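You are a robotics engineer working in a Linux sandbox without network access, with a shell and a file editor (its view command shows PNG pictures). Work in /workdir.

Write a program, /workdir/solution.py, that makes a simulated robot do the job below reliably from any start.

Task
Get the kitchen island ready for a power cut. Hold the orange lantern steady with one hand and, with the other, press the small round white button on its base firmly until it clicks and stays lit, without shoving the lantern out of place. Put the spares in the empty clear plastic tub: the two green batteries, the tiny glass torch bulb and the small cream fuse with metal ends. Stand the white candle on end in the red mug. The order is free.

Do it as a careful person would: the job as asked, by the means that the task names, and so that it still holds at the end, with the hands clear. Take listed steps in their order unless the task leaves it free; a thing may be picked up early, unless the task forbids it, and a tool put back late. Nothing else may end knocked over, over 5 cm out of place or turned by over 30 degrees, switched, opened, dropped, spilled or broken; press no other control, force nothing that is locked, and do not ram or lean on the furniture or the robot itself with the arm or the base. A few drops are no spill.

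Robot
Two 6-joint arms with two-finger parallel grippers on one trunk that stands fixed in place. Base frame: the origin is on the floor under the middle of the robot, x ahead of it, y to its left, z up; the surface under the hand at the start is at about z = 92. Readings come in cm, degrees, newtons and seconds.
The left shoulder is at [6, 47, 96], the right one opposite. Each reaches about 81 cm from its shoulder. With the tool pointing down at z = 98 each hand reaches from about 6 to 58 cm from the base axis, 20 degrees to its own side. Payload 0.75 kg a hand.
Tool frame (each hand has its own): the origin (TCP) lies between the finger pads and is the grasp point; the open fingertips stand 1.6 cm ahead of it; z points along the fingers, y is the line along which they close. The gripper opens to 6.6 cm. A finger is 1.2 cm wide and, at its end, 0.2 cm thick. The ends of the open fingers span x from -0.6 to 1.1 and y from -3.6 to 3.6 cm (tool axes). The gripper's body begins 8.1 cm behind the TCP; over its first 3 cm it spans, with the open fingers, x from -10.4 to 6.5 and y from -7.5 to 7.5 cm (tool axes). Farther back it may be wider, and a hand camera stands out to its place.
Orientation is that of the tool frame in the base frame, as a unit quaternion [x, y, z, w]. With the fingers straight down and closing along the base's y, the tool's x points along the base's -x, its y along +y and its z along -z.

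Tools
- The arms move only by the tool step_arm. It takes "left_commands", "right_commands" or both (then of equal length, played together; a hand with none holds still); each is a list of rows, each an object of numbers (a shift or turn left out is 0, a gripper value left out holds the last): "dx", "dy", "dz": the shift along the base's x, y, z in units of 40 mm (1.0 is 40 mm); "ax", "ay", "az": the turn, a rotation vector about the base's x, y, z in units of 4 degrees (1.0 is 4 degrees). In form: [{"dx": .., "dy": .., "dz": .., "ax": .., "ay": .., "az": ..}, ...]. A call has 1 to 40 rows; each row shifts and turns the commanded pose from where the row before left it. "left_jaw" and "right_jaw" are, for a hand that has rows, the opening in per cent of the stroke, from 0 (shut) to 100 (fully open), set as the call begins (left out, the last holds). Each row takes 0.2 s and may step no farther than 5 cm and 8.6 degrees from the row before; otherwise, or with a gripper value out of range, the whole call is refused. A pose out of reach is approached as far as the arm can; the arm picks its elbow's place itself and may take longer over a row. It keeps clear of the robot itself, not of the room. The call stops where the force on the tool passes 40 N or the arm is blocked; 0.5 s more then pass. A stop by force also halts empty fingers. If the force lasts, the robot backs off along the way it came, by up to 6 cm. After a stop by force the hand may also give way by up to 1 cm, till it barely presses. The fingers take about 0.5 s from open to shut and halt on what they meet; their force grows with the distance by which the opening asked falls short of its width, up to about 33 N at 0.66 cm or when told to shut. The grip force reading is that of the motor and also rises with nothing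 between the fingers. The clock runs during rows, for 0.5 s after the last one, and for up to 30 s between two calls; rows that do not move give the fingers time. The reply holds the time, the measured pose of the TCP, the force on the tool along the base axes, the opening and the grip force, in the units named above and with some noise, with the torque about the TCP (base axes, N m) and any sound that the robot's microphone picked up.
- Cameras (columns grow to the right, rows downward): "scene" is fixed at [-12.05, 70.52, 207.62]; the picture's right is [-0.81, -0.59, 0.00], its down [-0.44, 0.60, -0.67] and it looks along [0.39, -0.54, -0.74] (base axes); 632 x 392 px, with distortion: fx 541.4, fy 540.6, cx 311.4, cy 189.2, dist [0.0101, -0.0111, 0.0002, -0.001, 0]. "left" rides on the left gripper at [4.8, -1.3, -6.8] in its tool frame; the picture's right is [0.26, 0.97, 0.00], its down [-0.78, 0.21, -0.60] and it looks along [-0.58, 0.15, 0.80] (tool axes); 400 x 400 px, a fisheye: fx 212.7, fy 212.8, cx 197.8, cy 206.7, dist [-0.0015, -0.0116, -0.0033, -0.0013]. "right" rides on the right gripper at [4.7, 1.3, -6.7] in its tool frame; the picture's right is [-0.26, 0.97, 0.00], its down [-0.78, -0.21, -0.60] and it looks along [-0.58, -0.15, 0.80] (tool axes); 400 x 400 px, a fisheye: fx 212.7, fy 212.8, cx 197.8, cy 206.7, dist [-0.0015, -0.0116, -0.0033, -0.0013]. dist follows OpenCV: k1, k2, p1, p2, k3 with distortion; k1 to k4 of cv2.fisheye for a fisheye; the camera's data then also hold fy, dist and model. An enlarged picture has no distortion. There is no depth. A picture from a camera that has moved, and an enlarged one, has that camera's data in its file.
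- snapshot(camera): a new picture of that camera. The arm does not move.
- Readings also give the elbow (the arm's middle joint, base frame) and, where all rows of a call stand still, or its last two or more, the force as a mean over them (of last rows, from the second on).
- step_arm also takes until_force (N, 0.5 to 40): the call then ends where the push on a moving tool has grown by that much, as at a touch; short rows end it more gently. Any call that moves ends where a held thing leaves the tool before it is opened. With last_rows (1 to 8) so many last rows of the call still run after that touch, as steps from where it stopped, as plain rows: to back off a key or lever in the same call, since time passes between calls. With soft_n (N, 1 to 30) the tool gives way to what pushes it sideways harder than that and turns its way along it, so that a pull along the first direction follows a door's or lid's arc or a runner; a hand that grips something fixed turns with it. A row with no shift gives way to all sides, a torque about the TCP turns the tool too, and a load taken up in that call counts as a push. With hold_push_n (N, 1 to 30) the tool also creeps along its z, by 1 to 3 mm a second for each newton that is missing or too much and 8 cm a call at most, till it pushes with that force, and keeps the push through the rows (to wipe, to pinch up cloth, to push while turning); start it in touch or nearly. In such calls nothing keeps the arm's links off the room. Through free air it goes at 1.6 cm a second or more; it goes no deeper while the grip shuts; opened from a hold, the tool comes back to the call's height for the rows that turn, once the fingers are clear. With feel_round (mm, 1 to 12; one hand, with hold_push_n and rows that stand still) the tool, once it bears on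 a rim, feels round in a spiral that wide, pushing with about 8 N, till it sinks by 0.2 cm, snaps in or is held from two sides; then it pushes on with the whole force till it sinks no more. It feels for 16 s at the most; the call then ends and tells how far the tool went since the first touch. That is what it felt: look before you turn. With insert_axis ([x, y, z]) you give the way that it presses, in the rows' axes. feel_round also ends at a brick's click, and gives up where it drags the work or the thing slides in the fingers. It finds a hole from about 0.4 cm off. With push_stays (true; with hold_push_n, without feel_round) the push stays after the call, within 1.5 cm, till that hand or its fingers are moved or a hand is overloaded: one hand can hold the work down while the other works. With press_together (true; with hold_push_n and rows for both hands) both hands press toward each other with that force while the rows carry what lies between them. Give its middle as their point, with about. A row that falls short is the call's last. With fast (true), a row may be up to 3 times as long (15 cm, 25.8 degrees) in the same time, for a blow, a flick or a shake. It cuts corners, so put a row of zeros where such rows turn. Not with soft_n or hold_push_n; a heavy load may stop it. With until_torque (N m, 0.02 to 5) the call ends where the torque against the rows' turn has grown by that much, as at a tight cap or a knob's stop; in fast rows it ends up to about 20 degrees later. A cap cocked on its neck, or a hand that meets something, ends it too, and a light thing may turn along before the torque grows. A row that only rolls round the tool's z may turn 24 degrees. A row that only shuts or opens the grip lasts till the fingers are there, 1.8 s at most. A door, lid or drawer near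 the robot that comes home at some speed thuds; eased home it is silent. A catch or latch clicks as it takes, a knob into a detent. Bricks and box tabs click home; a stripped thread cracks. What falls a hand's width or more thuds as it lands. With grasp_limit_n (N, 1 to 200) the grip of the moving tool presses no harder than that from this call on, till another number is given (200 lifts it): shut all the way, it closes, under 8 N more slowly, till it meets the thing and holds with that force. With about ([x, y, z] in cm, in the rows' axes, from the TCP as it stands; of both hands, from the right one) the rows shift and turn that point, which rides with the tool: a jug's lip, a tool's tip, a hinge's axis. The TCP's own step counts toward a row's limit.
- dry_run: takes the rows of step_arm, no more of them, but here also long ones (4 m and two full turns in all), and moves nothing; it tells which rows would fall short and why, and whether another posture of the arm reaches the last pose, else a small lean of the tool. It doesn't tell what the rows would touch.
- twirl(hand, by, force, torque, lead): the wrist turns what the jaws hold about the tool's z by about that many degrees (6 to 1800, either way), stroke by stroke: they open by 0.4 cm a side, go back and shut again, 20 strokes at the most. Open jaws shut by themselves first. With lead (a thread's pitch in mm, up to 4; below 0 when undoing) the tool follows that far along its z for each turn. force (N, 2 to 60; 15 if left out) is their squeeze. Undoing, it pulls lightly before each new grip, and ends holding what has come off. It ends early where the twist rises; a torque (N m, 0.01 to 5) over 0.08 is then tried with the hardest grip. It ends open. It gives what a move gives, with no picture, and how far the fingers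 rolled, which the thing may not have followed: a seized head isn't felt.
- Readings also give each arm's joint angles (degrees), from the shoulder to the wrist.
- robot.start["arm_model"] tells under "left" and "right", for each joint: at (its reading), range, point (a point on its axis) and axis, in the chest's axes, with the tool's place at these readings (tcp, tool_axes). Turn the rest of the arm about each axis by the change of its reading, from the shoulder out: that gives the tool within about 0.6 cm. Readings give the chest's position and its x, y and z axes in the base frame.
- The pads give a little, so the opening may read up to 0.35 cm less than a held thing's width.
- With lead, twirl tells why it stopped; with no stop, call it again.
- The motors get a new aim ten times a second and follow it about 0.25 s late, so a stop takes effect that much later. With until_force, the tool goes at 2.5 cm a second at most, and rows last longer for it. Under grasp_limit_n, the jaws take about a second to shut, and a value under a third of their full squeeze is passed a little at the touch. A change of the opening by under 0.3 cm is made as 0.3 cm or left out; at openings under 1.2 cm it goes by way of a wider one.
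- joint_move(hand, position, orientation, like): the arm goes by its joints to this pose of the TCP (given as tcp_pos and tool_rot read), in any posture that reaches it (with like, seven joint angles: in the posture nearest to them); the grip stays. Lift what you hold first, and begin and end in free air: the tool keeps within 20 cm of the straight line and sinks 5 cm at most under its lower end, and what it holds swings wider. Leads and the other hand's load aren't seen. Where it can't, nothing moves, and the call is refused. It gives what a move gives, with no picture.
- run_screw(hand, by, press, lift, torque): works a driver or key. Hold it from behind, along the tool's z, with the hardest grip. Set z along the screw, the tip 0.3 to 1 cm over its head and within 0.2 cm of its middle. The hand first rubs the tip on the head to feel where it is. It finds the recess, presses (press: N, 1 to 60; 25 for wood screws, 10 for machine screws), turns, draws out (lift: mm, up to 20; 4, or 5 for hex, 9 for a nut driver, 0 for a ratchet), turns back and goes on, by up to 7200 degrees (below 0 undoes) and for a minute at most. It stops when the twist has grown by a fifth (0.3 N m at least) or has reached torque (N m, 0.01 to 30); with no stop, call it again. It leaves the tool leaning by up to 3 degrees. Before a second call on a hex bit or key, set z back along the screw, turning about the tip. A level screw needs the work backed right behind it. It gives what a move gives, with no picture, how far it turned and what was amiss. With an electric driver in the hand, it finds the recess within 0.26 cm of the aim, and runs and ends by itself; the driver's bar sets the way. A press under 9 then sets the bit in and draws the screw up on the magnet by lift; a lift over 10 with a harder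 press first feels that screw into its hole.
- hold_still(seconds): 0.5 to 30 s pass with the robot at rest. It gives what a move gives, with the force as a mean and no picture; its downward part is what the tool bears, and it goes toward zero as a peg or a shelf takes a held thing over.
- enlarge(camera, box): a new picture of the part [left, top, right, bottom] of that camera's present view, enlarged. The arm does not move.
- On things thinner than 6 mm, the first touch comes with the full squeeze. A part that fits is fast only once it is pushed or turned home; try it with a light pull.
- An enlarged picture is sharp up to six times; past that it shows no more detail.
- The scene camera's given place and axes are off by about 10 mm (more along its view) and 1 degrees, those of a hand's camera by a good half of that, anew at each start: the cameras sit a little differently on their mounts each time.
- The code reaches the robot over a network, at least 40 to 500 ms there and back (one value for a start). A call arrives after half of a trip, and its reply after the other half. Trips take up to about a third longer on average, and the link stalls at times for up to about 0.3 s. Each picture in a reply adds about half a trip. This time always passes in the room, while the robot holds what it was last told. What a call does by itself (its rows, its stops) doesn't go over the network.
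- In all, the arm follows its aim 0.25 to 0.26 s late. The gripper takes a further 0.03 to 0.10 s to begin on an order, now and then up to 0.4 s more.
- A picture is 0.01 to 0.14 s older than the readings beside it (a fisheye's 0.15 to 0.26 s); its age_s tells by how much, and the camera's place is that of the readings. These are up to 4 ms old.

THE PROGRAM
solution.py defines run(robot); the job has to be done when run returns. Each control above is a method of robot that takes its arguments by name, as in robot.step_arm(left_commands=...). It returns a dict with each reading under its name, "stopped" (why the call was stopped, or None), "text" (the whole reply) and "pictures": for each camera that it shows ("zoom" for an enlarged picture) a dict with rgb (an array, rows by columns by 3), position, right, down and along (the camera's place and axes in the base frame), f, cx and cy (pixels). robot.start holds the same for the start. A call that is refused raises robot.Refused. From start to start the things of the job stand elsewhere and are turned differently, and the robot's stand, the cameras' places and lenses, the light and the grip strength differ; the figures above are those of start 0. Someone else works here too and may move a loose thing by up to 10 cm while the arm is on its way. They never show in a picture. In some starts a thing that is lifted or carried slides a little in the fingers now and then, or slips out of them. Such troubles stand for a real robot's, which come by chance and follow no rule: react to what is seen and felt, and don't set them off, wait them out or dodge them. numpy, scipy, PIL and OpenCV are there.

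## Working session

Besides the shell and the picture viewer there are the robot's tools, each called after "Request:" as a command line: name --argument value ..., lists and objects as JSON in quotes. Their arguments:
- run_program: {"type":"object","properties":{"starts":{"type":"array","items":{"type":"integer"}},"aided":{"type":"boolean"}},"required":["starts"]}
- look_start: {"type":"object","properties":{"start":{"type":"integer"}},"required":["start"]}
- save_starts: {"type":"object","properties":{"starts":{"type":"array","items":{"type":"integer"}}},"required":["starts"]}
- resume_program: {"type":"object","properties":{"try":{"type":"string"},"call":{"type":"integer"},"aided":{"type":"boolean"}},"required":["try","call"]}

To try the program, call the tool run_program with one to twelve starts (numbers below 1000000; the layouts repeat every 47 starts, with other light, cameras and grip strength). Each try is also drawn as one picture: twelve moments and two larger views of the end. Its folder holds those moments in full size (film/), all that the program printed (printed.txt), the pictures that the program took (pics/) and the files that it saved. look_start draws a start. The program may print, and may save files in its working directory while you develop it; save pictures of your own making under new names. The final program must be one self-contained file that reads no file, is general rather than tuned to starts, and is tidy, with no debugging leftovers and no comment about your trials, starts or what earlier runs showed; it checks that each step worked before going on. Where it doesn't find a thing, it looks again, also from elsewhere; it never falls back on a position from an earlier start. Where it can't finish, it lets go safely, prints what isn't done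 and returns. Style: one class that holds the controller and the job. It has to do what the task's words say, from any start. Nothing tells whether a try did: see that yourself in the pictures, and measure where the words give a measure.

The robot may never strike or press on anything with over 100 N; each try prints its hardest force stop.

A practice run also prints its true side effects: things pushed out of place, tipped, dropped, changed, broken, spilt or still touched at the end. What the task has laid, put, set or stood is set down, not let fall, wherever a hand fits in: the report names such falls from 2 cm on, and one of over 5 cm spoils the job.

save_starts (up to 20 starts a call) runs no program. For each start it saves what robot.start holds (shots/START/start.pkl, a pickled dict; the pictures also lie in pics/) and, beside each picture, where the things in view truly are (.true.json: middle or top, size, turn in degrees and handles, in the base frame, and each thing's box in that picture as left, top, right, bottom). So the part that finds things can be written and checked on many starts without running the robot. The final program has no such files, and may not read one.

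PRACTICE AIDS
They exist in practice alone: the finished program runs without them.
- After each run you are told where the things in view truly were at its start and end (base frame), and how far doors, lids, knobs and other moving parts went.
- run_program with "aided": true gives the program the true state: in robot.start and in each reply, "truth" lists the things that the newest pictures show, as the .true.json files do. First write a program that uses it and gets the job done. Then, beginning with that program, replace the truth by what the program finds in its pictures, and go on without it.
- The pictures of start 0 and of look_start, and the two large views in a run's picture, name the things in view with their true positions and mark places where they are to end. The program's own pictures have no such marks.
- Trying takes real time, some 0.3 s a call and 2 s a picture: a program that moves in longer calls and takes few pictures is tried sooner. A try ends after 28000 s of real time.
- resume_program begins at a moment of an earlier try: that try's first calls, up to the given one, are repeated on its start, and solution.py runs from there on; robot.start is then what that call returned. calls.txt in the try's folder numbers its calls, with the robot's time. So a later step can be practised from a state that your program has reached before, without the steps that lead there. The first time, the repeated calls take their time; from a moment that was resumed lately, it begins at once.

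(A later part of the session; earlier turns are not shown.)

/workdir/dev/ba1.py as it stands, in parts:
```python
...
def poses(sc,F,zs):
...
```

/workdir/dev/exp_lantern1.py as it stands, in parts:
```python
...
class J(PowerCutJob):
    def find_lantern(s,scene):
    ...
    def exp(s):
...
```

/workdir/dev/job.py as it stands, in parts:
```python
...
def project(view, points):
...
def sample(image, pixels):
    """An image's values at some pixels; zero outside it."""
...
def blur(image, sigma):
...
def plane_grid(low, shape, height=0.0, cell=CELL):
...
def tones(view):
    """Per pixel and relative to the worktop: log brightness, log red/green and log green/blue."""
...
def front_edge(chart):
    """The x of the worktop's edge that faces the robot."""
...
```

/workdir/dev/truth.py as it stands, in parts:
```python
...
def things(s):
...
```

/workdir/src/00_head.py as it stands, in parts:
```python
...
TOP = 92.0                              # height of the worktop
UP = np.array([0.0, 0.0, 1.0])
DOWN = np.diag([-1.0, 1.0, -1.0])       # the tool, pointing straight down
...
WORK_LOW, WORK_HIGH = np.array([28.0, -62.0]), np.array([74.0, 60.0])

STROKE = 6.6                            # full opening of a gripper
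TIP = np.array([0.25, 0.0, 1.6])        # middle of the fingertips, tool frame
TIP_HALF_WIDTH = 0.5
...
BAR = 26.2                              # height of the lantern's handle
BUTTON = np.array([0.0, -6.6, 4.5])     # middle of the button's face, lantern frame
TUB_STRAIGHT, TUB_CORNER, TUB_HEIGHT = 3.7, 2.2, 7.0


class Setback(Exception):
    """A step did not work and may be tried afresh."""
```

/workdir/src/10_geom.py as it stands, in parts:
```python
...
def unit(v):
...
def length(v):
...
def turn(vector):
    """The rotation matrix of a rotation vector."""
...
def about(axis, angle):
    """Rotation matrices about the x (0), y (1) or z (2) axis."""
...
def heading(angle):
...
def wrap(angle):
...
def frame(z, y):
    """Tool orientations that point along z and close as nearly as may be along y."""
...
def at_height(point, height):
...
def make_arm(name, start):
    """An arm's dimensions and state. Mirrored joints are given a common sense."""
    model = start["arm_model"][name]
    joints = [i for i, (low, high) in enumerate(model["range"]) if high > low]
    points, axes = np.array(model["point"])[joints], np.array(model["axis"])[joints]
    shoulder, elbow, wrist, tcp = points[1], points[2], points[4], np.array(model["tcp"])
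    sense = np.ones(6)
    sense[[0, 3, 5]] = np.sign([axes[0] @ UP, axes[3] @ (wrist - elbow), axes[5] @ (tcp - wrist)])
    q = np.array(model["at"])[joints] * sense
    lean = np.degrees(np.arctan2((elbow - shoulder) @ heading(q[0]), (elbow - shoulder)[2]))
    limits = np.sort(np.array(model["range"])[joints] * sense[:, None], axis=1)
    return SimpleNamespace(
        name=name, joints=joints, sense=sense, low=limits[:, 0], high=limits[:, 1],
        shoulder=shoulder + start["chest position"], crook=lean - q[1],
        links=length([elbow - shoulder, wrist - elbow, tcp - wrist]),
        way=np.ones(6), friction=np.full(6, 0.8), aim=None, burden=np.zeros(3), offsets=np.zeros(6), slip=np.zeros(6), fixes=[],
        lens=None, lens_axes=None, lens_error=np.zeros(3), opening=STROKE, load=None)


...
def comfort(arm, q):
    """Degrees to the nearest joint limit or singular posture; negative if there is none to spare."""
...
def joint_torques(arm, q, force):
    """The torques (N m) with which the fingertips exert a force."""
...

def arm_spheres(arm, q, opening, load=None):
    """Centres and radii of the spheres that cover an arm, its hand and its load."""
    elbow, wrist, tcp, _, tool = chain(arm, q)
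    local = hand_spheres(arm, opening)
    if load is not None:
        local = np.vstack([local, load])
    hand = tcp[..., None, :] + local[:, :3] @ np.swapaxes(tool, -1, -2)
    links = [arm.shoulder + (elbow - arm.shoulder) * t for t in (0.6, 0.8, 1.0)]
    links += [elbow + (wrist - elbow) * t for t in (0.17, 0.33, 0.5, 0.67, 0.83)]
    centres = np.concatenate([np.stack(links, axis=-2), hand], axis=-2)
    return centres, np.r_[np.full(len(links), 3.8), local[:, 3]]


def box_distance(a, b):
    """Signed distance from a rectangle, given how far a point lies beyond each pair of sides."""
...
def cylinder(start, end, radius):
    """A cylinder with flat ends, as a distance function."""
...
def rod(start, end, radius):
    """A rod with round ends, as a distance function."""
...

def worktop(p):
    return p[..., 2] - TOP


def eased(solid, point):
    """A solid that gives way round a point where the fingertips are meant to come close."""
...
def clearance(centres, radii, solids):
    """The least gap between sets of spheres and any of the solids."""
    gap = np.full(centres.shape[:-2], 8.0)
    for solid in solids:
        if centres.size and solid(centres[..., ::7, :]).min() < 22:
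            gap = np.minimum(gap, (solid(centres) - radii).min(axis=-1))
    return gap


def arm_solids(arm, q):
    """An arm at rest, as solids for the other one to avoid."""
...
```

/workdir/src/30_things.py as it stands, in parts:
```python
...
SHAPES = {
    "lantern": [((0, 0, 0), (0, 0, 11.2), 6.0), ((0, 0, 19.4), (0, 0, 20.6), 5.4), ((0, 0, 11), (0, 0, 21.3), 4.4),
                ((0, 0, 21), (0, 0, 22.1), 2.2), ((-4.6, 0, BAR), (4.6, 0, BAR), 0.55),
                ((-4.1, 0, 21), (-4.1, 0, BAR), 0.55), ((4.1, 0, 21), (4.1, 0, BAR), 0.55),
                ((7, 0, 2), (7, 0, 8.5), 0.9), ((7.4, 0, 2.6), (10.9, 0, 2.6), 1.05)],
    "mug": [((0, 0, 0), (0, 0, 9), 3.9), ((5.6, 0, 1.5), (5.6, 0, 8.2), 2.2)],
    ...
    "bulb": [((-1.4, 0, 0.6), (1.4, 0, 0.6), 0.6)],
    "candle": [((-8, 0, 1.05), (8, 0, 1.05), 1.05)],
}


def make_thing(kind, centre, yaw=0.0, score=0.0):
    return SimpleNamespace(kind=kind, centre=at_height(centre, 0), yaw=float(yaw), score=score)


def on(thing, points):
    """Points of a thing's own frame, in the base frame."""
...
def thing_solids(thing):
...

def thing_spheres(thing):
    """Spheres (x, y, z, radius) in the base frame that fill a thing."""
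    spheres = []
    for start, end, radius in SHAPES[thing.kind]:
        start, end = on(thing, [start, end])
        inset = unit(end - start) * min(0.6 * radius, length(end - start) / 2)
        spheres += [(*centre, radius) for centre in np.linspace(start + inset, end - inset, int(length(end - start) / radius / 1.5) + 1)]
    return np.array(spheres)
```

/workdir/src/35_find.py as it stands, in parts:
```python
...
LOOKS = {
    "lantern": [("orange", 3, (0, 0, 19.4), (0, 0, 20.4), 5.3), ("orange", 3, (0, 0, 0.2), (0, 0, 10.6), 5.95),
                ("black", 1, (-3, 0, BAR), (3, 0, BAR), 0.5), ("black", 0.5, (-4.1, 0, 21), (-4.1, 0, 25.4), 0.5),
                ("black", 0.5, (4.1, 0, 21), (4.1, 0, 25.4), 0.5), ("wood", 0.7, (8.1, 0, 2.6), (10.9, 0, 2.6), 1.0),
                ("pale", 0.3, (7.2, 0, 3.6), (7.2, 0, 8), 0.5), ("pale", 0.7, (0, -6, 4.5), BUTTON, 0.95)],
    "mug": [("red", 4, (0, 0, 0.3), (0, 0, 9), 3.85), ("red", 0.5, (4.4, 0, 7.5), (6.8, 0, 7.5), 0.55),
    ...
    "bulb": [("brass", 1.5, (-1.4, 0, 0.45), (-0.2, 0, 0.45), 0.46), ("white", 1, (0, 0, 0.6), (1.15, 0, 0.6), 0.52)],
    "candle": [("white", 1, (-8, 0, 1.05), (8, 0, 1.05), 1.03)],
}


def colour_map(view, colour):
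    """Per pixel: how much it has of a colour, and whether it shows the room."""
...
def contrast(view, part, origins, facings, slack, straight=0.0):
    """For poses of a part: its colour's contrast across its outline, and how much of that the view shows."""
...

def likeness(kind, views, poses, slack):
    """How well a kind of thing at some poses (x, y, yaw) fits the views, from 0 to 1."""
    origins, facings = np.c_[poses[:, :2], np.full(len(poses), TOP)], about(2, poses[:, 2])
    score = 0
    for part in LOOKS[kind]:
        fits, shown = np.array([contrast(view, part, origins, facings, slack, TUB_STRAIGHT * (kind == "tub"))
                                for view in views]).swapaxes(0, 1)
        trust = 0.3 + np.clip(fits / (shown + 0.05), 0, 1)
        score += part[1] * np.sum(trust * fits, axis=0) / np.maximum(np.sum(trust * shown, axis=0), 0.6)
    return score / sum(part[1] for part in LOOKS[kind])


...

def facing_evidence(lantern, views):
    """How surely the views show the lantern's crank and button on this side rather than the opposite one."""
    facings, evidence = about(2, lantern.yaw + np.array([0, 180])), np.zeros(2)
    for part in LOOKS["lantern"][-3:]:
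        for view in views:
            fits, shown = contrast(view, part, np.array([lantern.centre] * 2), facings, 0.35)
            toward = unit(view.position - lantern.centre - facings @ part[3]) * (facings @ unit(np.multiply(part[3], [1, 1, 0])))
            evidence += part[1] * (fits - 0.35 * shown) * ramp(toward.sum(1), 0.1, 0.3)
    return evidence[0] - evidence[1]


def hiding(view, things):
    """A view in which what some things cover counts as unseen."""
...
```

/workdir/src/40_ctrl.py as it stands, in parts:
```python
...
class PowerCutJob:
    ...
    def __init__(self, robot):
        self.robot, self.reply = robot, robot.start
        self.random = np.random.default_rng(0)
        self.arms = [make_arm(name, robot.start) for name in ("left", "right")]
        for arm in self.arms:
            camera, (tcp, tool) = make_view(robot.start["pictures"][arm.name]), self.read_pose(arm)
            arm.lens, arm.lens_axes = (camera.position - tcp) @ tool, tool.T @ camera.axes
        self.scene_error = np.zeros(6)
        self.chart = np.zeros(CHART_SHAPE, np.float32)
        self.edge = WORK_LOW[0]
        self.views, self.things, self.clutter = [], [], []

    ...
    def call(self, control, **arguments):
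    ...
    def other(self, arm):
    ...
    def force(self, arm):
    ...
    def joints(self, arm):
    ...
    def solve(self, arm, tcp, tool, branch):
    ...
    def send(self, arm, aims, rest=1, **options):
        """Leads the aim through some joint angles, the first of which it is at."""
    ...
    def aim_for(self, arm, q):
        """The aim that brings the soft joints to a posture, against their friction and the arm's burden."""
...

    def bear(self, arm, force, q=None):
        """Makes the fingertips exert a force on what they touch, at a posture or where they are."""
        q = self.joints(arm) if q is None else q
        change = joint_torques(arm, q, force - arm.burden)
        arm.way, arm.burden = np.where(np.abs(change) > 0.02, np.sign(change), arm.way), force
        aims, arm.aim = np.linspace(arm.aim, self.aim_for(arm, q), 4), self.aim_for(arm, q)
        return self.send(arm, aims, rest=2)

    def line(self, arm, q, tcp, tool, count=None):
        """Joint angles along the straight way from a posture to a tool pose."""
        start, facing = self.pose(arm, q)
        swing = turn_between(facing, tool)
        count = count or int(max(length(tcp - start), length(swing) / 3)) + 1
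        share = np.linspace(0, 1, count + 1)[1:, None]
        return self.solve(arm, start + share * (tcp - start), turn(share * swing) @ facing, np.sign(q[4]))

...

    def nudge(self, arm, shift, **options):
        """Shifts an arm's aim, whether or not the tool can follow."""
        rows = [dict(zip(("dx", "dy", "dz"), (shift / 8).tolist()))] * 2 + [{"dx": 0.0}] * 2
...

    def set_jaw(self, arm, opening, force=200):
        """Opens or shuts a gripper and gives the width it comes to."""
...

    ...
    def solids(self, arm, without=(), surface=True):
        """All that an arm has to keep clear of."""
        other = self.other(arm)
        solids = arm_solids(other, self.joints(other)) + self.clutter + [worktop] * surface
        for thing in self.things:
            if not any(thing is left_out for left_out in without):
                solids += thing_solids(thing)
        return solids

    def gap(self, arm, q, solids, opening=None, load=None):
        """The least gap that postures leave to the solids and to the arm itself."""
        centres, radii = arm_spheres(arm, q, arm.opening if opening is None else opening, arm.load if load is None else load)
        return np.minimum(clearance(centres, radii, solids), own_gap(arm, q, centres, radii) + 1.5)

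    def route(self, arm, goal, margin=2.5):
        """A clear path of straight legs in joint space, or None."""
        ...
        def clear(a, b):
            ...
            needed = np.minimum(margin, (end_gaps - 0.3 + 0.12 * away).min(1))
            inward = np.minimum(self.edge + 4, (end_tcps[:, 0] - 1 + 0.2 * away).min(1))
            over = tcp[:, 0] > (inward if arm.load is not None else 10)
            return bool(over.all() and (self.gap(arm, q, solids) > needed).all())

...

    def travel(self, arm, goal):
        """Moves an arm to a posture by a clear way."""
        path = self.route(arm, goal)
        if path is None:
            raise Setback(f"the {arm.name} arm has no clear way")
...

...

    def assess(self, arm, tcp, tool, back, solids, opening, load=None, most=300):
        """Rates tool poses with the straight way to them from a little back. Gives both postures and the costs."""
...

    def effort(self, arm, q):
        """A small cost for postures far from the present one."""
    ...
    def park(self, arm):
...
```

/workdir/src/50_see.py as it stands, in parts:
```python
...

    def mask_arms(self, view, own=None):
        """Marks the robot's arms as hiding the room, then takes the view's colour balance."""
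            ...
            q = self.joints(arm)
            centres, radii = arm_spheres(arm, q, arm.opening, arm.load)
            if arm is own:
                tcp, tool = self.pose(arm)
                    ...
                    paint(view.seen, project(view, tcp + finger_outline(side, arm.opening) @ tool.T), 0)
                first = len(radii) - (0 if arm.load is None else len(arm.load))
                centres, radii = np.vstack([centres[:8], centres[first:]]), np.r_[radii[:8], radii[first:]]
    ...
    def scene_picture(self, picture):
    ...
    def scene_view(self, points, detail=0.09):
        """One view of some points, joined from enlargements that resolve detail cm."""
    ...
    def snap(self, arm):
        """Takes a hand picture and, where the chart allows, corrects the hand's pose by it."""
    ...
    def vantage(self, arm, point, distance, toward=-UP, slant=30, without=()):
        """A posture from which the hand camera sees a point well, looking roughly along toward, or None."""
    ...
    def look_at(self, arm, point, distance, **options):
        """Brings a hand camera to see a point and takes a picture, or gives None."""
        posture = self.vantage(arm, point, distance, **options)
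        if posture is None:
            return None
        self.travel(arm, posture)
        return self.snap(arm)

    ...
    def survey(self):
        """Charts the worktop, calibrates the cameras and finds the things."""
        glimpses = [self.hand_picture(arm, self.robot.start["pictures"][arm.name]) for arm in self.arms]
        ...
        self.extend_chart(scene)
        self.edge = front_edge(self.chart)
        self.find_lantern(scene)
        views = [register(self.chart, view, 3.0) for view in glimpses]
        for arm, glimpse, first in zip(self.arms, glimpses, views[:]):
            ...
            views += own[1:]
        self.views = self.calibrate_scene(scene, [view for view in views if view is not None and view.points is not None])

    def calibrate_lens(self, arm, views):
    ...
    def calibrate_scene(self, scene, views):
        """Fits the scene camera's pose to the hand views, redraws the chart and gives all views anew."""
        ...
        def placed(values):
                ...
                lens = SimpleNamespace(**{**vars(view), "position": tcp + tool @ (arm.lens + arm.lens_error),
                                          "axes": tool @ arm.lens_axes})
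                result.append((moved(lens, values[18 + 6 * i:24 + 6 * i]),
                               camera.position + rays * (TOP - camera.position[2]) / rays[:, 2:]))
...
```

```bash
cd /workdir; python3 - <<'E'
p='/workdir/src/35_find.py'; s=open(p).read()
s=s.replace('''    "candle": [("white", 1, (-8, 0, 1.05), (8, 0, 1.05), 1.03)],
}
''','''    "candle": [("white", 3, (-8, 0, 1.05), (8, 0, 1.05), 1.03), ("white", 1, (-8, 0, 1.05), (-6.5, 0, 1.05), 1.03),
               ("white", 1, (6.5, 0, 1.05), (8, 0, 1.05), 1.03)],
}
LOOKS["button"] = LOOKS["lantern"][-1:]

# The least likeness that counts as a find.
ENOUGH = {"lantern": 0.4, "mug": 0.28, "tub": 0.36, "battery": 0.27, "lying battery": 0.4, "fuse": 0.33,
          "bulb": 0.46, "candle": 0.55, "button": 0.45}
''')
a=s.index("def likeness("); b=s.index("def facing_evidence(")
s=s[:a]+'''def likeness(kind, views, origins, facings, slack):
    """How well a kind of thing at some poses fits the views, from 0 to 1."""
    score = 0
    for part in LOOKS[kind]:
        fits, shown = np.array([contrast(view, part, origins, facings, slack, TUB_STRAIGHT * (kind == "tub"))
                                for view in views]).swapaxes(0, 1)
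        trust = 0.3 + np.clip(fits / (shown + 0.05), 0, 1)
        score += part[1] * np.sum(trust * fits, axis=0) / np.maximum(np.sum(trust * shown, axis=0), 0.5)
    return score / sum(part[1] for part in LOOKS[kind])


def size_of(kind):
    """The radius of a kind's main part, and how far its parts stand out from its middle."""
    if kind == "tub":
        return TUB_STRAIGHT, TUB_STRAIGHT + TUB_CORNER
    return LOOKS[kind][0][4], max(length(np.array(end[:2], float)) for part in LOOKS[kind] for end in part[2:4]) + 0.5


def climb(score, spread, slack, finest, random):
    """Finds the small change that scores best, by drawing changes round the best ones so far."""
    change = np.zeros(len(spread))
    for share in (1, 0.75, 0.55, 0.4, 0.3, 0.2):
        changes = change + share * np.array(spread) * random.normal(size=(150, len(spread)))
        scores = score(changes, max(share * slack, finest))
        weights = np.exp(50 * (scores - scores.max()))
        change = weights @ changes / weights.sum()
    return change, float(score(change[None], 1.5 * finest)[0])


def settle(thing, views, spread, random, free_height=False):
    """The thing at the pose nearby that fits the views best."""
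    kind, (radius, extent) = thing.kind, size_of(thing.kind)
    middle = on(thing, LOOKS[kind][0][2:4]).mean(0)
    views = [view for view in views if unit(middle - view.position) @ view.axes[:, 2] > 0.3]
    if not views:
        return make_thing(kind, thing.centre, thing.yaw)
    spreads = [3 if kind == "candle" else 1, 1, free_height, 0 if kind in ("battery", "button") else 57 / extent]
    change, score = climb(
        lambda c, slack: likeness(kind, views, on(thing, c[:, :3]), about(2, thing.yaw + c[:, 3]), slack) - 0.01 * c[:, 2] ** 2,
        spread * np.array(spreads), 0.6 * spread, min(0.2 * radius, 0.3), random)
    return make_thing(kind, on(thing, change[:3]), wrap(thing.yaw + change[3]), score)


def likeliest(kind, views, low, high, free, random):
    """The best fit of a kind of thing in a part of the worktop, or None; free tells which spots to try."""
    colour, _, start, end, _ = LOOKS[kind][0]
    radius, extent = size_of(kind)
    cell, core = min(0.7 * radius, 1.2), (np.array(start) + end) / 2
    spots = plane_grid(low, ((high - low) / cell).astype(int) + 1, core[2], cell)
    values = np.array([sample(colour_map(view, colour), project(view, spots)) for view in views])
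    amount = np.sum(values[..., 0] * values[..., 1], axis=0) / (values[..., 1].sum(0) + 0.5)
    strength = (blur(amount, 0.4 * radius / cell) - 0.8 * blur(amount, 2 * radius / cell))[free(spots)]
    yaws = np.linspace(0, 360, int(np.clip(4 * extent / cell, 1, 24)), endpoint=False)
    cores = spots[free(spots)][np.argsort(-strength)[:int(2500 * cell ** -1.5 / len(yaws))]]

    def turned(cores, yaws, slack):
        origins, yaws = (cores[:, None] - about(2, yaws) @ core).reshape(-1, 3), np.tile(yaws, len(cores))
        return origins, yaws, likeness(kind, views, origins, about(2, yaws), slack)

    found = []
    origins, yaws, scores = turned(cores, yaws, 0.8 * cell) if len(cores) else (None, None, np.zeros(1))
    while len(found) < 4 and scores.max() > 0.1:
        best = scores.argmax()
        thing = settle(make_thing(kind, origins[best], yaws[best]), views, 0.7 * cell, random)
        scores[length(origins - origins[best]) < 1.5 * radius + 0.3 * extent] = 0
        rivals = turned(on(thing, [core]), thing.yaw + np.arange(0, 360, 7.5), 0.5 * cell)
        best = rivals[2].argmax()
        found += [thing, settle(make_thing(kind, rivals[0][best], rivals[1][best]), views, 0.3 * cell, random)]
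    return max(found, key=lambda thing: thing.score, default=None)


'''+s[b:]
s=s.replace("while len(found) < 4 and","while len(found) < 6 and")
s+='''

def wick_contrast(view, tip, outward):
    """How clearly a view shows a thin line that stands out from a candle's end."""
    across = unit(np.cross(outward, tip - view.position))
    along, aside = np.linspace(0.05, 0.6, 12)[:, None, None], np.linspace(-0.6, 0.6, 41)[:, None]
    lines = []
    for shift in np.linspace(-0.6, 0.3, 7):
        level = sample(tones(view)[..., 0], project(view, tip + (along + shift) * outward + aside * across))
        left, right = level[:, 4:-4] - level[:, :-8], level[:, 4:-4] - level[:, 8:]
        lines.append(np.median(np.abs(left + right) - np.abs(left - right), axis=0).max())
    return max(lines)
'''
open(p,'w').write(s)

p='/workdir/src/30_things.py'; s=open(p).read()
s=s.replace('''    "candle": [((-8, 0, 1.05), (8, 0, 1.05), 1.05)],
}
''','''    "candle": [((-8, 0, 1.05), (8, 0, 1.05), 1.05)],
    "standing candle": [((0, 0, 0), (0, 0, 17.5), 1.5)],
}

# How each kind is gripped: its width, the opening on the way to it and the force.
GRIPS = {"lantern": (1.0, 3.8, 200), "battery": (3.4, 5.6, 200), "lying battery": (3.4, 5.2, 200),
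         "fuse": (1.4, 3.0, 20), "bulb": (1.1, 2.7, 7), "candle": (2.1, 3.6, 200)}
''')
s=s.replace('''    return SimpleNamespace(kind=kind, centre=at_height(centre, 0), yaw=float(yaw), score=score)''','''    return SimpleNamespace(kind=kind, centre=np.array(centre, float), yaw=float(yaw), score=score, home=False)''')
a=s.index("def thing_spheres(")
s=s[:a]+'''def thing_spheres(kind):
    """Centres, in its own frame, and radii of spheres that fill a kind of thing."""
    centres, radii = [], []
    for start, end, radius in SHAPES[kind]:
        start, end = np.array([start, end], float)
        inset = unit(end - start) * min(0.6 * radius, length(end - start) / 2)
        count = int(length(end - start) / radius / 1.5) + 1 + (length(end - start) > 2 * radius)
        centres += list(np.linspace(start + inset, end - inset, count))
        radii += [radius] * count
    return np.array(centres), np.array(radii)


def room_for(kind, origins, facings, solids):
    """The gap that a kind of thing leaves to some solids at each of some poses."""
    centres, radii = thing_spheres(kind)
    return clearance(origins[..., None, :] + centres @ np.swapaxes(facings, -1, -2), radii, solids)


def back_of_worktop(edge):
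    """Where glasses and dishes stand, and the tall machines behind them, as one solid."""
    def distance(p):
        depth, height = p[..., 0] - edge, p[..., 2] - TOP
        return np.minimum(box_distance(FREE_DEPTH - depth, height - 10), box_distance(FREE_DEPTH + 14 - depth, height - 45))
    return distance


def grasps(kind, random, count):
    """Random grasps in a thing's own frame: the TCPs, the tool's orientations and what each costs."""
    def drawn(limit):
        return random.uniform(-limit, limit, count)

    tools = DOWN @ about(2, 180 * random.integers(0, 2, count))
    if kind == "battery":
        tools = about(2, drawn(180)) @ about(1, drawn(55)) @ tools
        points, depths, costs = np.array([0, 0, 4.6]), np.full(count, 1.1), 1.5 * np.abs(tools[:, 2, 0])
    elif kind == "lantern":
        tools = about(0, drawn(100)) @ about(1, drawn(75)) @ tools
        points, depths, costs = np.array([0, 0, BAR]), np.full(count, 1.3), 1.5 * np.abs(tools[:, 2, 1])
    else:
        radius, opening = SHAPES[kind][0][2], GRIPS[kind][1]
        tools = about(0, drawn(22) * np.abs(drawn(1))) @ about(1, drawn(50)) @ tools
        points = np.c_[(kind == "candle") * (4.5 + drawn(1.2)), np.zeros(count), np.full(count, radius)]
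        spare = radius - 0.1 - (opening / 2 + 0.2) * np.abs(tools[:, 2, 1])
        depths = np.minimum((spare - TIP_HALF_WIDTH * np.abs(tools[:, 2, 0])) / -tools[:, 2, 2], 1.2)
        costs = np.where(spare > 0.1, 6 * np.abs(tools[:, 2, 1]) + np.abs(tools[:, 2, 0]), np.inf)
    return points + depths[:, None] * tools[..., 2] - tools @ TIP, tools, costs


def presses(lantern, random, count):
    """Random poses of a shut hand with its tip on the button: the TCPs, the orientations and what each costs."""
    inward = heading(lantern.yaw + 90)
    tools = frame(inward + random.normal(0, 0.7, (count, 3)), random.normal(size=(count, 3)))
    push = inward @ tools
    tip_first = (push[:, 2] > 0.15 + np.abs(push[:, :2]) @ [0.36, 0.43]) & (tools[:, 2, 2] < 0)
    costs = 5 * (1 - push[:, 2]) + 6 * np.maximum(-push[:, 0], 0)
    return on(lantern, BUTTON) - touch_points(tools, inward), tools, np.where(tip_first, costs, np.inf)


def touch_points(tools, way):
    """From the TCP to where a shut hand first touches what it moves toward."""
    leading = TIP + [TIP_HALF_WIDTH, 0.15, 0] * np.clip(2 * way @ tools, -1, 1)
    return np.einsum("...ij,...j", tools, leading)
'''
open(p,'w').write(s)

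p='/workdir/src/00_head.py'; s=open(p).read()
s=s.replace("TUB_STRAIGHT, TUB_CORNER, TUB_HEIGHT = 3.7, 2.2, 7.0\n","TUB_STRAIGHT, TUB_CORNER, TUB_HEIGHT = 3.7, 2.2, 7.0\nTUB_FLOOR, MUG_FLOOR = 0.2, 0.6\nLANTERN_WEIGHT = 5.8\n")
s=s.replace("\nSTROKE = 6.6","FREE_DEPTH = 28.0                       # of the worktop's front strip, which holds only the job's things\n\nSTROKE = 6.6")
open(p,'w').write(s)

p='/workdir/src/10_geom.py'; s=open(p).read()
s=s.replace("""        way=np.ones(6), friction=np.full(6, 0.8), aim=None, burden=np.zeros(3), offsets=np.zeros(6), slip=np.zeros(6), fixes=[],
        lens=None, lens_axes=None, lens_error=np.zeros(3), opening=STROKE, load=None)""","""        way=np.ones(6), friction=np.full(6, 0.8), aim=None, burden=np.zeros(3),
        offsets=np.zeros(6), slip=np.zeros(6), fixes=[], lens=None, lens_axes=None, lens_error=np.zeros(3),
        opening=STROKE, held=None, way_out=None)""")
s=s.replace("""def arm_spheres(arm, q, opening, load=None):
    \"\"\"Centres and radii of the spheres that cover an arm, its hand and its load.\"\"\"""","""def arm_spheres(arm, q, opening, load=None):
    \"\"\"Centres and radii of the spheres that cover an arm, its hand and the load, given as spheres in the tool frame.\"\"\"""")
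s=s.replace("if centres.size and solid(centres[..., ::7, :]).min() < 22:","if centres.size and solid(centres[..., ::9, :]).min() < 22:")
open(p,'w').write(s)

p='/workdir/src/40_ctrl.py'; s=open(p).read()
s=s.replace("self.views, self.things, self.clutter = [], [], []","self.things, self.last_seen = [], {}")
a=s.index("    def bear("); b=s.index("    def line(")
s=s[:a]+'''    def shift_aim(self, arm, aim):
        """Moves an arm's aim, whether or not the joints can follow."""
        aims, arm.aim = np.linspace(arm.aim, aim, 4), aim
        return self.send(arm, aims, rest=2)

    def bear(self, arm, force, q):
        """Makes the fingertips exert a force on what they touch, at a posture."""
        change = joint_torques(arm, q, force - arm.burden)
        arm.way, arm.burden = np.where(np.abs(change) > 0.02, np.sign(change), arm.way), force
        self.shift_aim(arm, self.aim_for(arm, q))

'''+s[b:]
a=s.index("    def nudge("); b=s.index("    def set_jaw(")
s=s[:a]+s[b:]
s=s.replace('''        solids = arm_solids(other, self.joints(other)) + self.clutter + [worktop] * surface
        for thing in self.things:
            if not any(thing is left_out for left_out in without):
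                solids += thing_solids(thing)
        return solids
''','''        return arm_solids(other, self.joints(other)) + [MAST] + [worktop] * surface + self.standing(without)

    def standing(self, without=()):
        """The solids that stand on the worktop."""
        return [back_of_worktop(self.edge)] + [solid for thing in self.besides(without) for solid in thing_solids(thing)]

    def besides(self, without):
        return [thing for thing in self.things if not any(thing is left_out for left_out in without)]
''')
s=s.replace('''    def gap(self, arm, q, solids, opening=None, load=None):
        """The least gap that postures leave to the solids and to the arm itself."""
        centres, radii = arm_spheres(arm, q, arm.opening if opening is None else opening, arm.load if load is None else load)''','''    def gap(self, arm, q, solids, opening=None):
        """The least gap that postures leave to the solids and to the arm itself, with another opening or as the hand is."""
        load = arm.held.spheres if arm.held and opening is None else None
        centres, radii = arm_spheres(arm, q, arm.opening if opening is None else opening, load)''')
s=s.replace('''            inward = np.minimum(self.edge + 4, (end_tcps[:, 0] - 1 + 0.2 * away).min(1))
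            over = tcp[:, 0] > (inward if arm.load is not None else 10)
            return bool(over.all() and (self.gap(arm, q, solids) > needed).all())''','''            inward = np.minimum(self.edge + 4 if arm.held else 10, (end_tcps[:, 0] - 2 + 0.1 * away).min(1))
            upward = np.minimum(TOP + 11, (end_tcps[:, 2] - 1.5 + 0.15 * away).min(1))
            return bool((tcp[:, 0] > inward).all() and (tcp[:, 2] > upward).all() and (self.gap(arm, q, solids) > needed).all())''')
a=s.index("    def assess("); b=s.index("    def effort(")
s=s[:a]+'''    def reach_costs(self, arm, tcp, tool, back, strength=0.0):
        """The postures on the straight way to tool poses from a little back, and what their joint angles cost.

        With strength, a bent elbow is worth more: a stretched arm cannot tell force from friction.
        """
        q = self.postures(arm, tcp, tool)[0]
        way = np.array([q] + [self.solve(arm, tcp + share * back, tool, np.sign(q[:, 4])) for share in (0.2, 0.55, 1)])
        ease = np.where(np.abs(np.diff(way, axis=0)).max((0, 2)) < 25, comfort(arm, way).min(0), -1)
        costs = 1.5 * np.exp(-np.abs(ease) / 5) + strength * np.exp((40 - q[:, 2]) / 12) + 0.5 * (q[:, 4] < 0)
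        return way, np.where(ease > 0, costs, np.inf)

    def with_gaps(self, arm, way, costs, solids, opening, most=2000):
        """Adds what the closeness of the solids costs. Only the cheapest ways are checked, the others are ruled out."""
        for postures, count in ((way[:1], most), (way, most // 10)):
            tried = np.argsort(costs if len(postures) == 1 else total)[:count]
            tried = tried[np.isfinite(costs[tried])]
            gap, total = self.gap(arm, postures[:, tried], solids, opening).min(0), np.full(len(costs), np.inf)
            total[tried] = np.where(gap > 0.25, costs[tried] + 5 * np.exp(-np.abs(gap) / 0.7), np.inf)
        return total

'''+s[b:]
s=s.replace('''        for postures, count in ((way[:1], most), (way, most // 10)):
            tried = np.argsort(costs if len(postures) == 1 else total)[:count]
            tried = tried[np.isfinite(costs[tried])]''','''        total = costs
        for postures, count in ((way[:1], most), (way, most // 8)):
            tried = np.argsort(total)[:min(count, np.isfinite(total).sum())]''')
open(p,'w').write(s)

p='/workdir/src/10_geom.py'; s=open(p).read()
s=s.replace('''def worktop(p):''','''MAST = rod(np.array([-3.0, 0, TOP]), np.array([-3.0, 0, 200]), 9.0)


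def worktop(p):''')
open(p,'w').write(s)

p='/workdir/src/50_see.py'; s=open(p).read()
s=s.replace('''            centres, radii = arm_spheres(arm, q, arm.opening, arm.load)
''','''            load = arm.held.spheres if arm.held and not showing_load else np.zeros((0, 4))
            centres, radii = arm_spheres(arm, q, arm.opening, load)
''').replace("first = len(radii) - (0 if arm.load is None else len(arm.load))","first = len(radii) - len(load)").replace("def mask_arms(self, view, own=None):","def mask_arms(self, view, own=None, showing_load=False):")
s=s.replace('''        posture = self.vantage(arm, point, distance, **options)
        if posture is None:
            return None
        self.travel(arm, posture)
        return self.snap(arm)''','''        for _ in range(2):
            posture = self.vantage(arm, point, distance, **options)
            path = None if posture is None else self.route(arm, posture)
            if path is not None:
                self.travel(arm, posture, path)
                return self.snap(arm)
        return None''')
s=s.replace("        self.find_lantern(scene)\n","""        self.things = [thing for thing in [self.detect("lantern", [scene])] if thing]
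""")
s=s.replace('''        self.views = self.calibrate_scene(scene, [view for view in views if view is not None and view.points is not None])
''','''        return self.calibrate_scene(scene, [view for view in views if view is not None and view.points is not None])
''').replace('"""Charts the worktop, calibrates the cameras and finds the things."""','"""Charts the worktop and calibrates the cameras. Gives the views that were taken."""')
s=s.replace('''                                          "axes": tool @ arm.lens_axes})
                result''','''                                          "axes": tool @ arm.lens_axes})
                result''')
s=s.replace('''        self.edge = front_edge(self.chart)
        return [scene] + views''','''        self.edge = front_edge(self.chart)
        return [scene] + views''')
open(p,'w').write(s)
p='/workdir/src/40_ctrl.py'; s=open(p).read()
s=s.replace('''    def travel(self, arm, goal):
        """Moves an arm to a posture by a clear way."""
        path = self.route(arm, goal)
''','''    def travel(self, arm, goal, path=None):
        """Moves an arm to a posture by a clear way."""
        path = path or self.route(arm, goal)
''')
open(p,'w').write(s)
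E
cat > src/60_track.py <<'E'

    # -- keeping track of the things

    def known(self, kind):
        """The first thing of a kind that is known and not yet where it belongs, or None."""
        return next((thing for thing in self.things if thing.kind.endswith(kind) and not thing.home), None)

    def unhidden(self, views, without=(), point=None):
        """Views in which the known things, or those in front of a point, count as unseen."""
        return [hiding(view, [thing for thing in self.besides(without) if point is None or thing.kind == "battery"
                              or length(thing.centre - view.position) < length(point - view.position) + 3])
                for view in views]

    def detect(self, kind, views, point=None, reach=13.0, without=()):
        """Finds a thing of a kind, besides the known ones, near a point or anywhere. Gives None if there is none."""
        low, high = np.array([self.edge - 1, WORK_LOW[1]]), np.array([self.edge + FREE_DEPTH + 4, WORK_HIGH[1]])
        if point is not None:
            low, high = np.maximum(low, point[:2] - reach), np.minimum(high, point[:2] + reach)
        taken = [cylinder(*on(thing, part[:2]), part[2]) for thing in self.besides(without) for part in SHAPES[thing.kind]]
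        if not views or (high - low).min() < 1:
            return None
        views = self.unhidden(views, without)
        thing = likeliest(kind, views, low, high, lambda spots: clearance(spots[..., None, :], 0, taken) > 0.4, self.random)
        if thing is None or thing.score < ENOUGH[kind]:
            return None
        if kind == "lantern" and facing_evidence(thing, views) < 0:
            thing.yaw = wrap(thing.yaw + 180)
        return thing

    def take_stock(self, views):
        """Finds all things in the views of the survey."""
        self.things = []
        for kind in ("lantern", "mug", "battery", "battery", "tub", "candle", "fuse", "bulb"):
            self.things += [thing for thing in [self.detect(kind, views)] if thing]

    def review(self, view=None):
        """Notes where a tall thing has been moved to, by a view or a new one of the scene camera."""
        view = view or self.mask_arms(self.scene_picture(self.call("snapshot", camera="scene")["pictures"]["scene"]))
        for thing in self.things:
            if thing.kind in ("lantern", "mug", "battery") and not thing.home:
                if settle(thing, [view], 0.5, self.random).score < 0.6 * ENOUGH[thing.kind]:
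                    found = self.detect(thing.kind, [view], thing.centre, without=[thing])
                    if found and found.score > 1.25 * ENOUGH[thing.kind] and length(found.centre - thing.centre) > 2.5:
                        thing.centre, thing.yaw = found.centre, found.yaw

    def obtain(self, kind):
        """A thing of a kind that is yet to be dealt with. If none is known it is searched for, ever more widely."""
        last, views = self.last_seen.get(kind), []
        spots = [] if last is None else [last] * 2
        spots += [at_height([self.edge + self.random.uniform(8, 22), y], 0) for y in (20, -5, 42, -30, -50, 8, -18, 30)]
        for count, spot in enumerate(spots):
            if self.known(kind):
                break
            near = last if count < 2 else None
            for arm in sorted(self.arms, key=lambda arm: length(arm.shoulder - spot))[:1 + (count == 1)]:
                self.park(self.other(arm))
                toward = unit(spot - arm.shoulder + self.random.normal(0, 25, 3) - 90 * UP)
                views += [view for view in [self.look_at(arm, spot, 27, toward=toward)] if view]
            if count in (0, 2):
                self.park(arm)
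                corner, size = (WORK_LOW, WORK_HIGH - WORK_LOW) if near is None else (near[:2] - 13, np.full(2, 26))
                views += [view for view in [self.scene_view(plane_grid(corner, size.astype(int) // 2 + 1, cell=2))] if view]
            found = [self.detect(shape, views, near) for shape in SHAPES if shape.endswith(kind) and shape in ENOUGH]
            self.things += sorted(filter(None, found), key=lambda thing: ENOUGH[thing.kind] - thing.score)[:1]
        if not self.known(kind):
            raise Setback(f"no {kind} is to be seen")
        return self.known(kind)

    def forget(self, thing, where=None):
        self.things = self.besides([thing])
        self.last_seen[thing.kind.split()[-1]] = thing.centre if where is None else at_height(where, 0)

    def confirm(self, thing, view, leniency=0.85):
        """Corrects a thing's pose by a close view. It is a setback if it is not there any more."""
        inside = [other for other in self.things if other.home] if thing.kind == "tub" else []
        views = self.unhidden([view], [thing] + inside, thing.centre)
        found = settle(thing, views, 0.7, self.random)
        if found.score > leniency * ENOUGH[thing.kind] and length(found.centre - thing.centre) < 2.5:
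            thing.centre, thing.yaw = found.centre, found.yaw
            return
        found = self.detect(thing.kind, [view], thing.centre, without=[thing] + inside)
        if found:
            thing.centre, thing.yaw = found.centre, found.yaw
            raise Setback(f"the {thing.kind} has moved")
        self.forget(thing)
        raise Setback(f"the {thing.kind} is not where it was")
E
cat > src/70_carry.py <<'E'

    # -- picking and placing

    def tub_places(self, kind, count):
        """Random poses for a spare in the tub, and what each costs."""
        tub, small = self.obtain("tub"), kind in ("fuse", "bulb")
        drop = 0.15 + 3.8 * self.random.random(count) ** 3
        facings = about(2, self.random.uniform(0, 360, count)) @ turn(small * self.random.normal(0, 12, (count, 3)))
        centres, radii = thing_spheres(kind)
        lowest = ((centres @ np.swapaxes(facings, 1, 2))[..., 2] - radii).min(1) if small else 0
        origins = on(tub, np.c_[self.random.uniform(-4, 4, (count, 2)), TUB_FLOOR + drop - lowest])
        room = room_for(kind, origins - (drop - 0.15)[:, None] * UP, facings, self.standing()[1:])
        costs = (0.4 if small else 3) * drop + 3 * (drop > 1.6) + 4 * np.exp(-np.abs(room) / 0.5)
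        return origins, facings, np.where(room > 0.25, costs, np.inf), (TUB_HEIGHT + 2.5 - drop[:, None]) * UP

    def mug_places(self, kind, count):
        """Random poses for the candle on its foot in the mug, and what each costs."""
        facings = about(2, self.random.uniform(0, 360, count)) @ about(1, -90)
        origins = self.obtain("mug").centre + (MUG_FLOOR - 0.15) * UP - facings @ SHAPES[kind][0][0]
        return origins, facings, np.zeros(count), np.tile(10.5 * UP, (count, 1))

    def worktop_places(self, kind, count, taker=None):
        """Random poses for a thing on the free worktop, best where an arm can take it easily, and what each costs."""
        origins = np.c_[self.edge + self.random.uniform(6, 22, count), self.random.uniform(-45, 45, count), np.full(count, TOP + 0.1)]
        facings = about(2, self.random.uniform(0, 360, count))
        room = room_for(kind, origins, facings, self.standing() + [lambda p: p[..., 0] - self.edge + 1])
        costs = 6 * np.exp(-np.abs(room) / 3)
        if taker:
            costs += np.maximum(length(origins - taker.shoulder) - 45, 0) / 2
            costs += 2 - 2 * np.abs(np.sum(facings[..., 0] * unit(origins - taker.shoulder), axis=1))
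        return origins, facings, np.where(room > 2, costs, np.inf), np.tile(7 * UP, (count, 1))

    def near_worktop(self, arm, point, without=()):
        """What an arm has to keep clear of when its fingertips go down to a point of the worktop."""
        return self.solids(arm, without, surface=False) + [eased(worktop, point)]

    def rate_places(self, arm, kind, tcps, tools, places, costs):
        """For grasps paired with places: the postures on the way there and the costs."""
        origins, facings, own_costs, back = places
        way, reach = self.reach_costs(arm, origins + np.einsum("...ij,...j", facings, tcps), facings @ tools, back)
        return way, costs + own_costs + reach

    def plan_pick(self, arm, thing, places, count=20000):
        """The cheapest grasp from which a thing can be put at one of some places: its cost, TCP, tool and posture."""
        tcps, tools, costs = grasps(thing.kind, self.random, count)
        turned = about(2, thing.yaw) @ tools
        taking, reach = self.reach_costs(arm, on(thing, tcps), turned, -7 * turned[..., 2])
        self.things, things = self.besides([thing]), self.things
        putting, costs = self.rate_places(arm, thing.kind, tcps, tools, places(thing.kind, count), costs + reach)
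        costs = self.with_gaps(arm, putting, costs, self.solids(arm, surface=False) + [low_worktop], GRIPS[thing.kind][0] + 1)
        costs = self.with_gaps(arm, taking, costs, self.solids(arm, surface=False) + [low_worktop], GRIPS[thing.kind][1])
        self.things = things
        best = costs.argmin()
        return costs[best], arm, tcps[best], tools[best], taking[-1, best]
E
dev/build.sh
```

```text
(no output)
```

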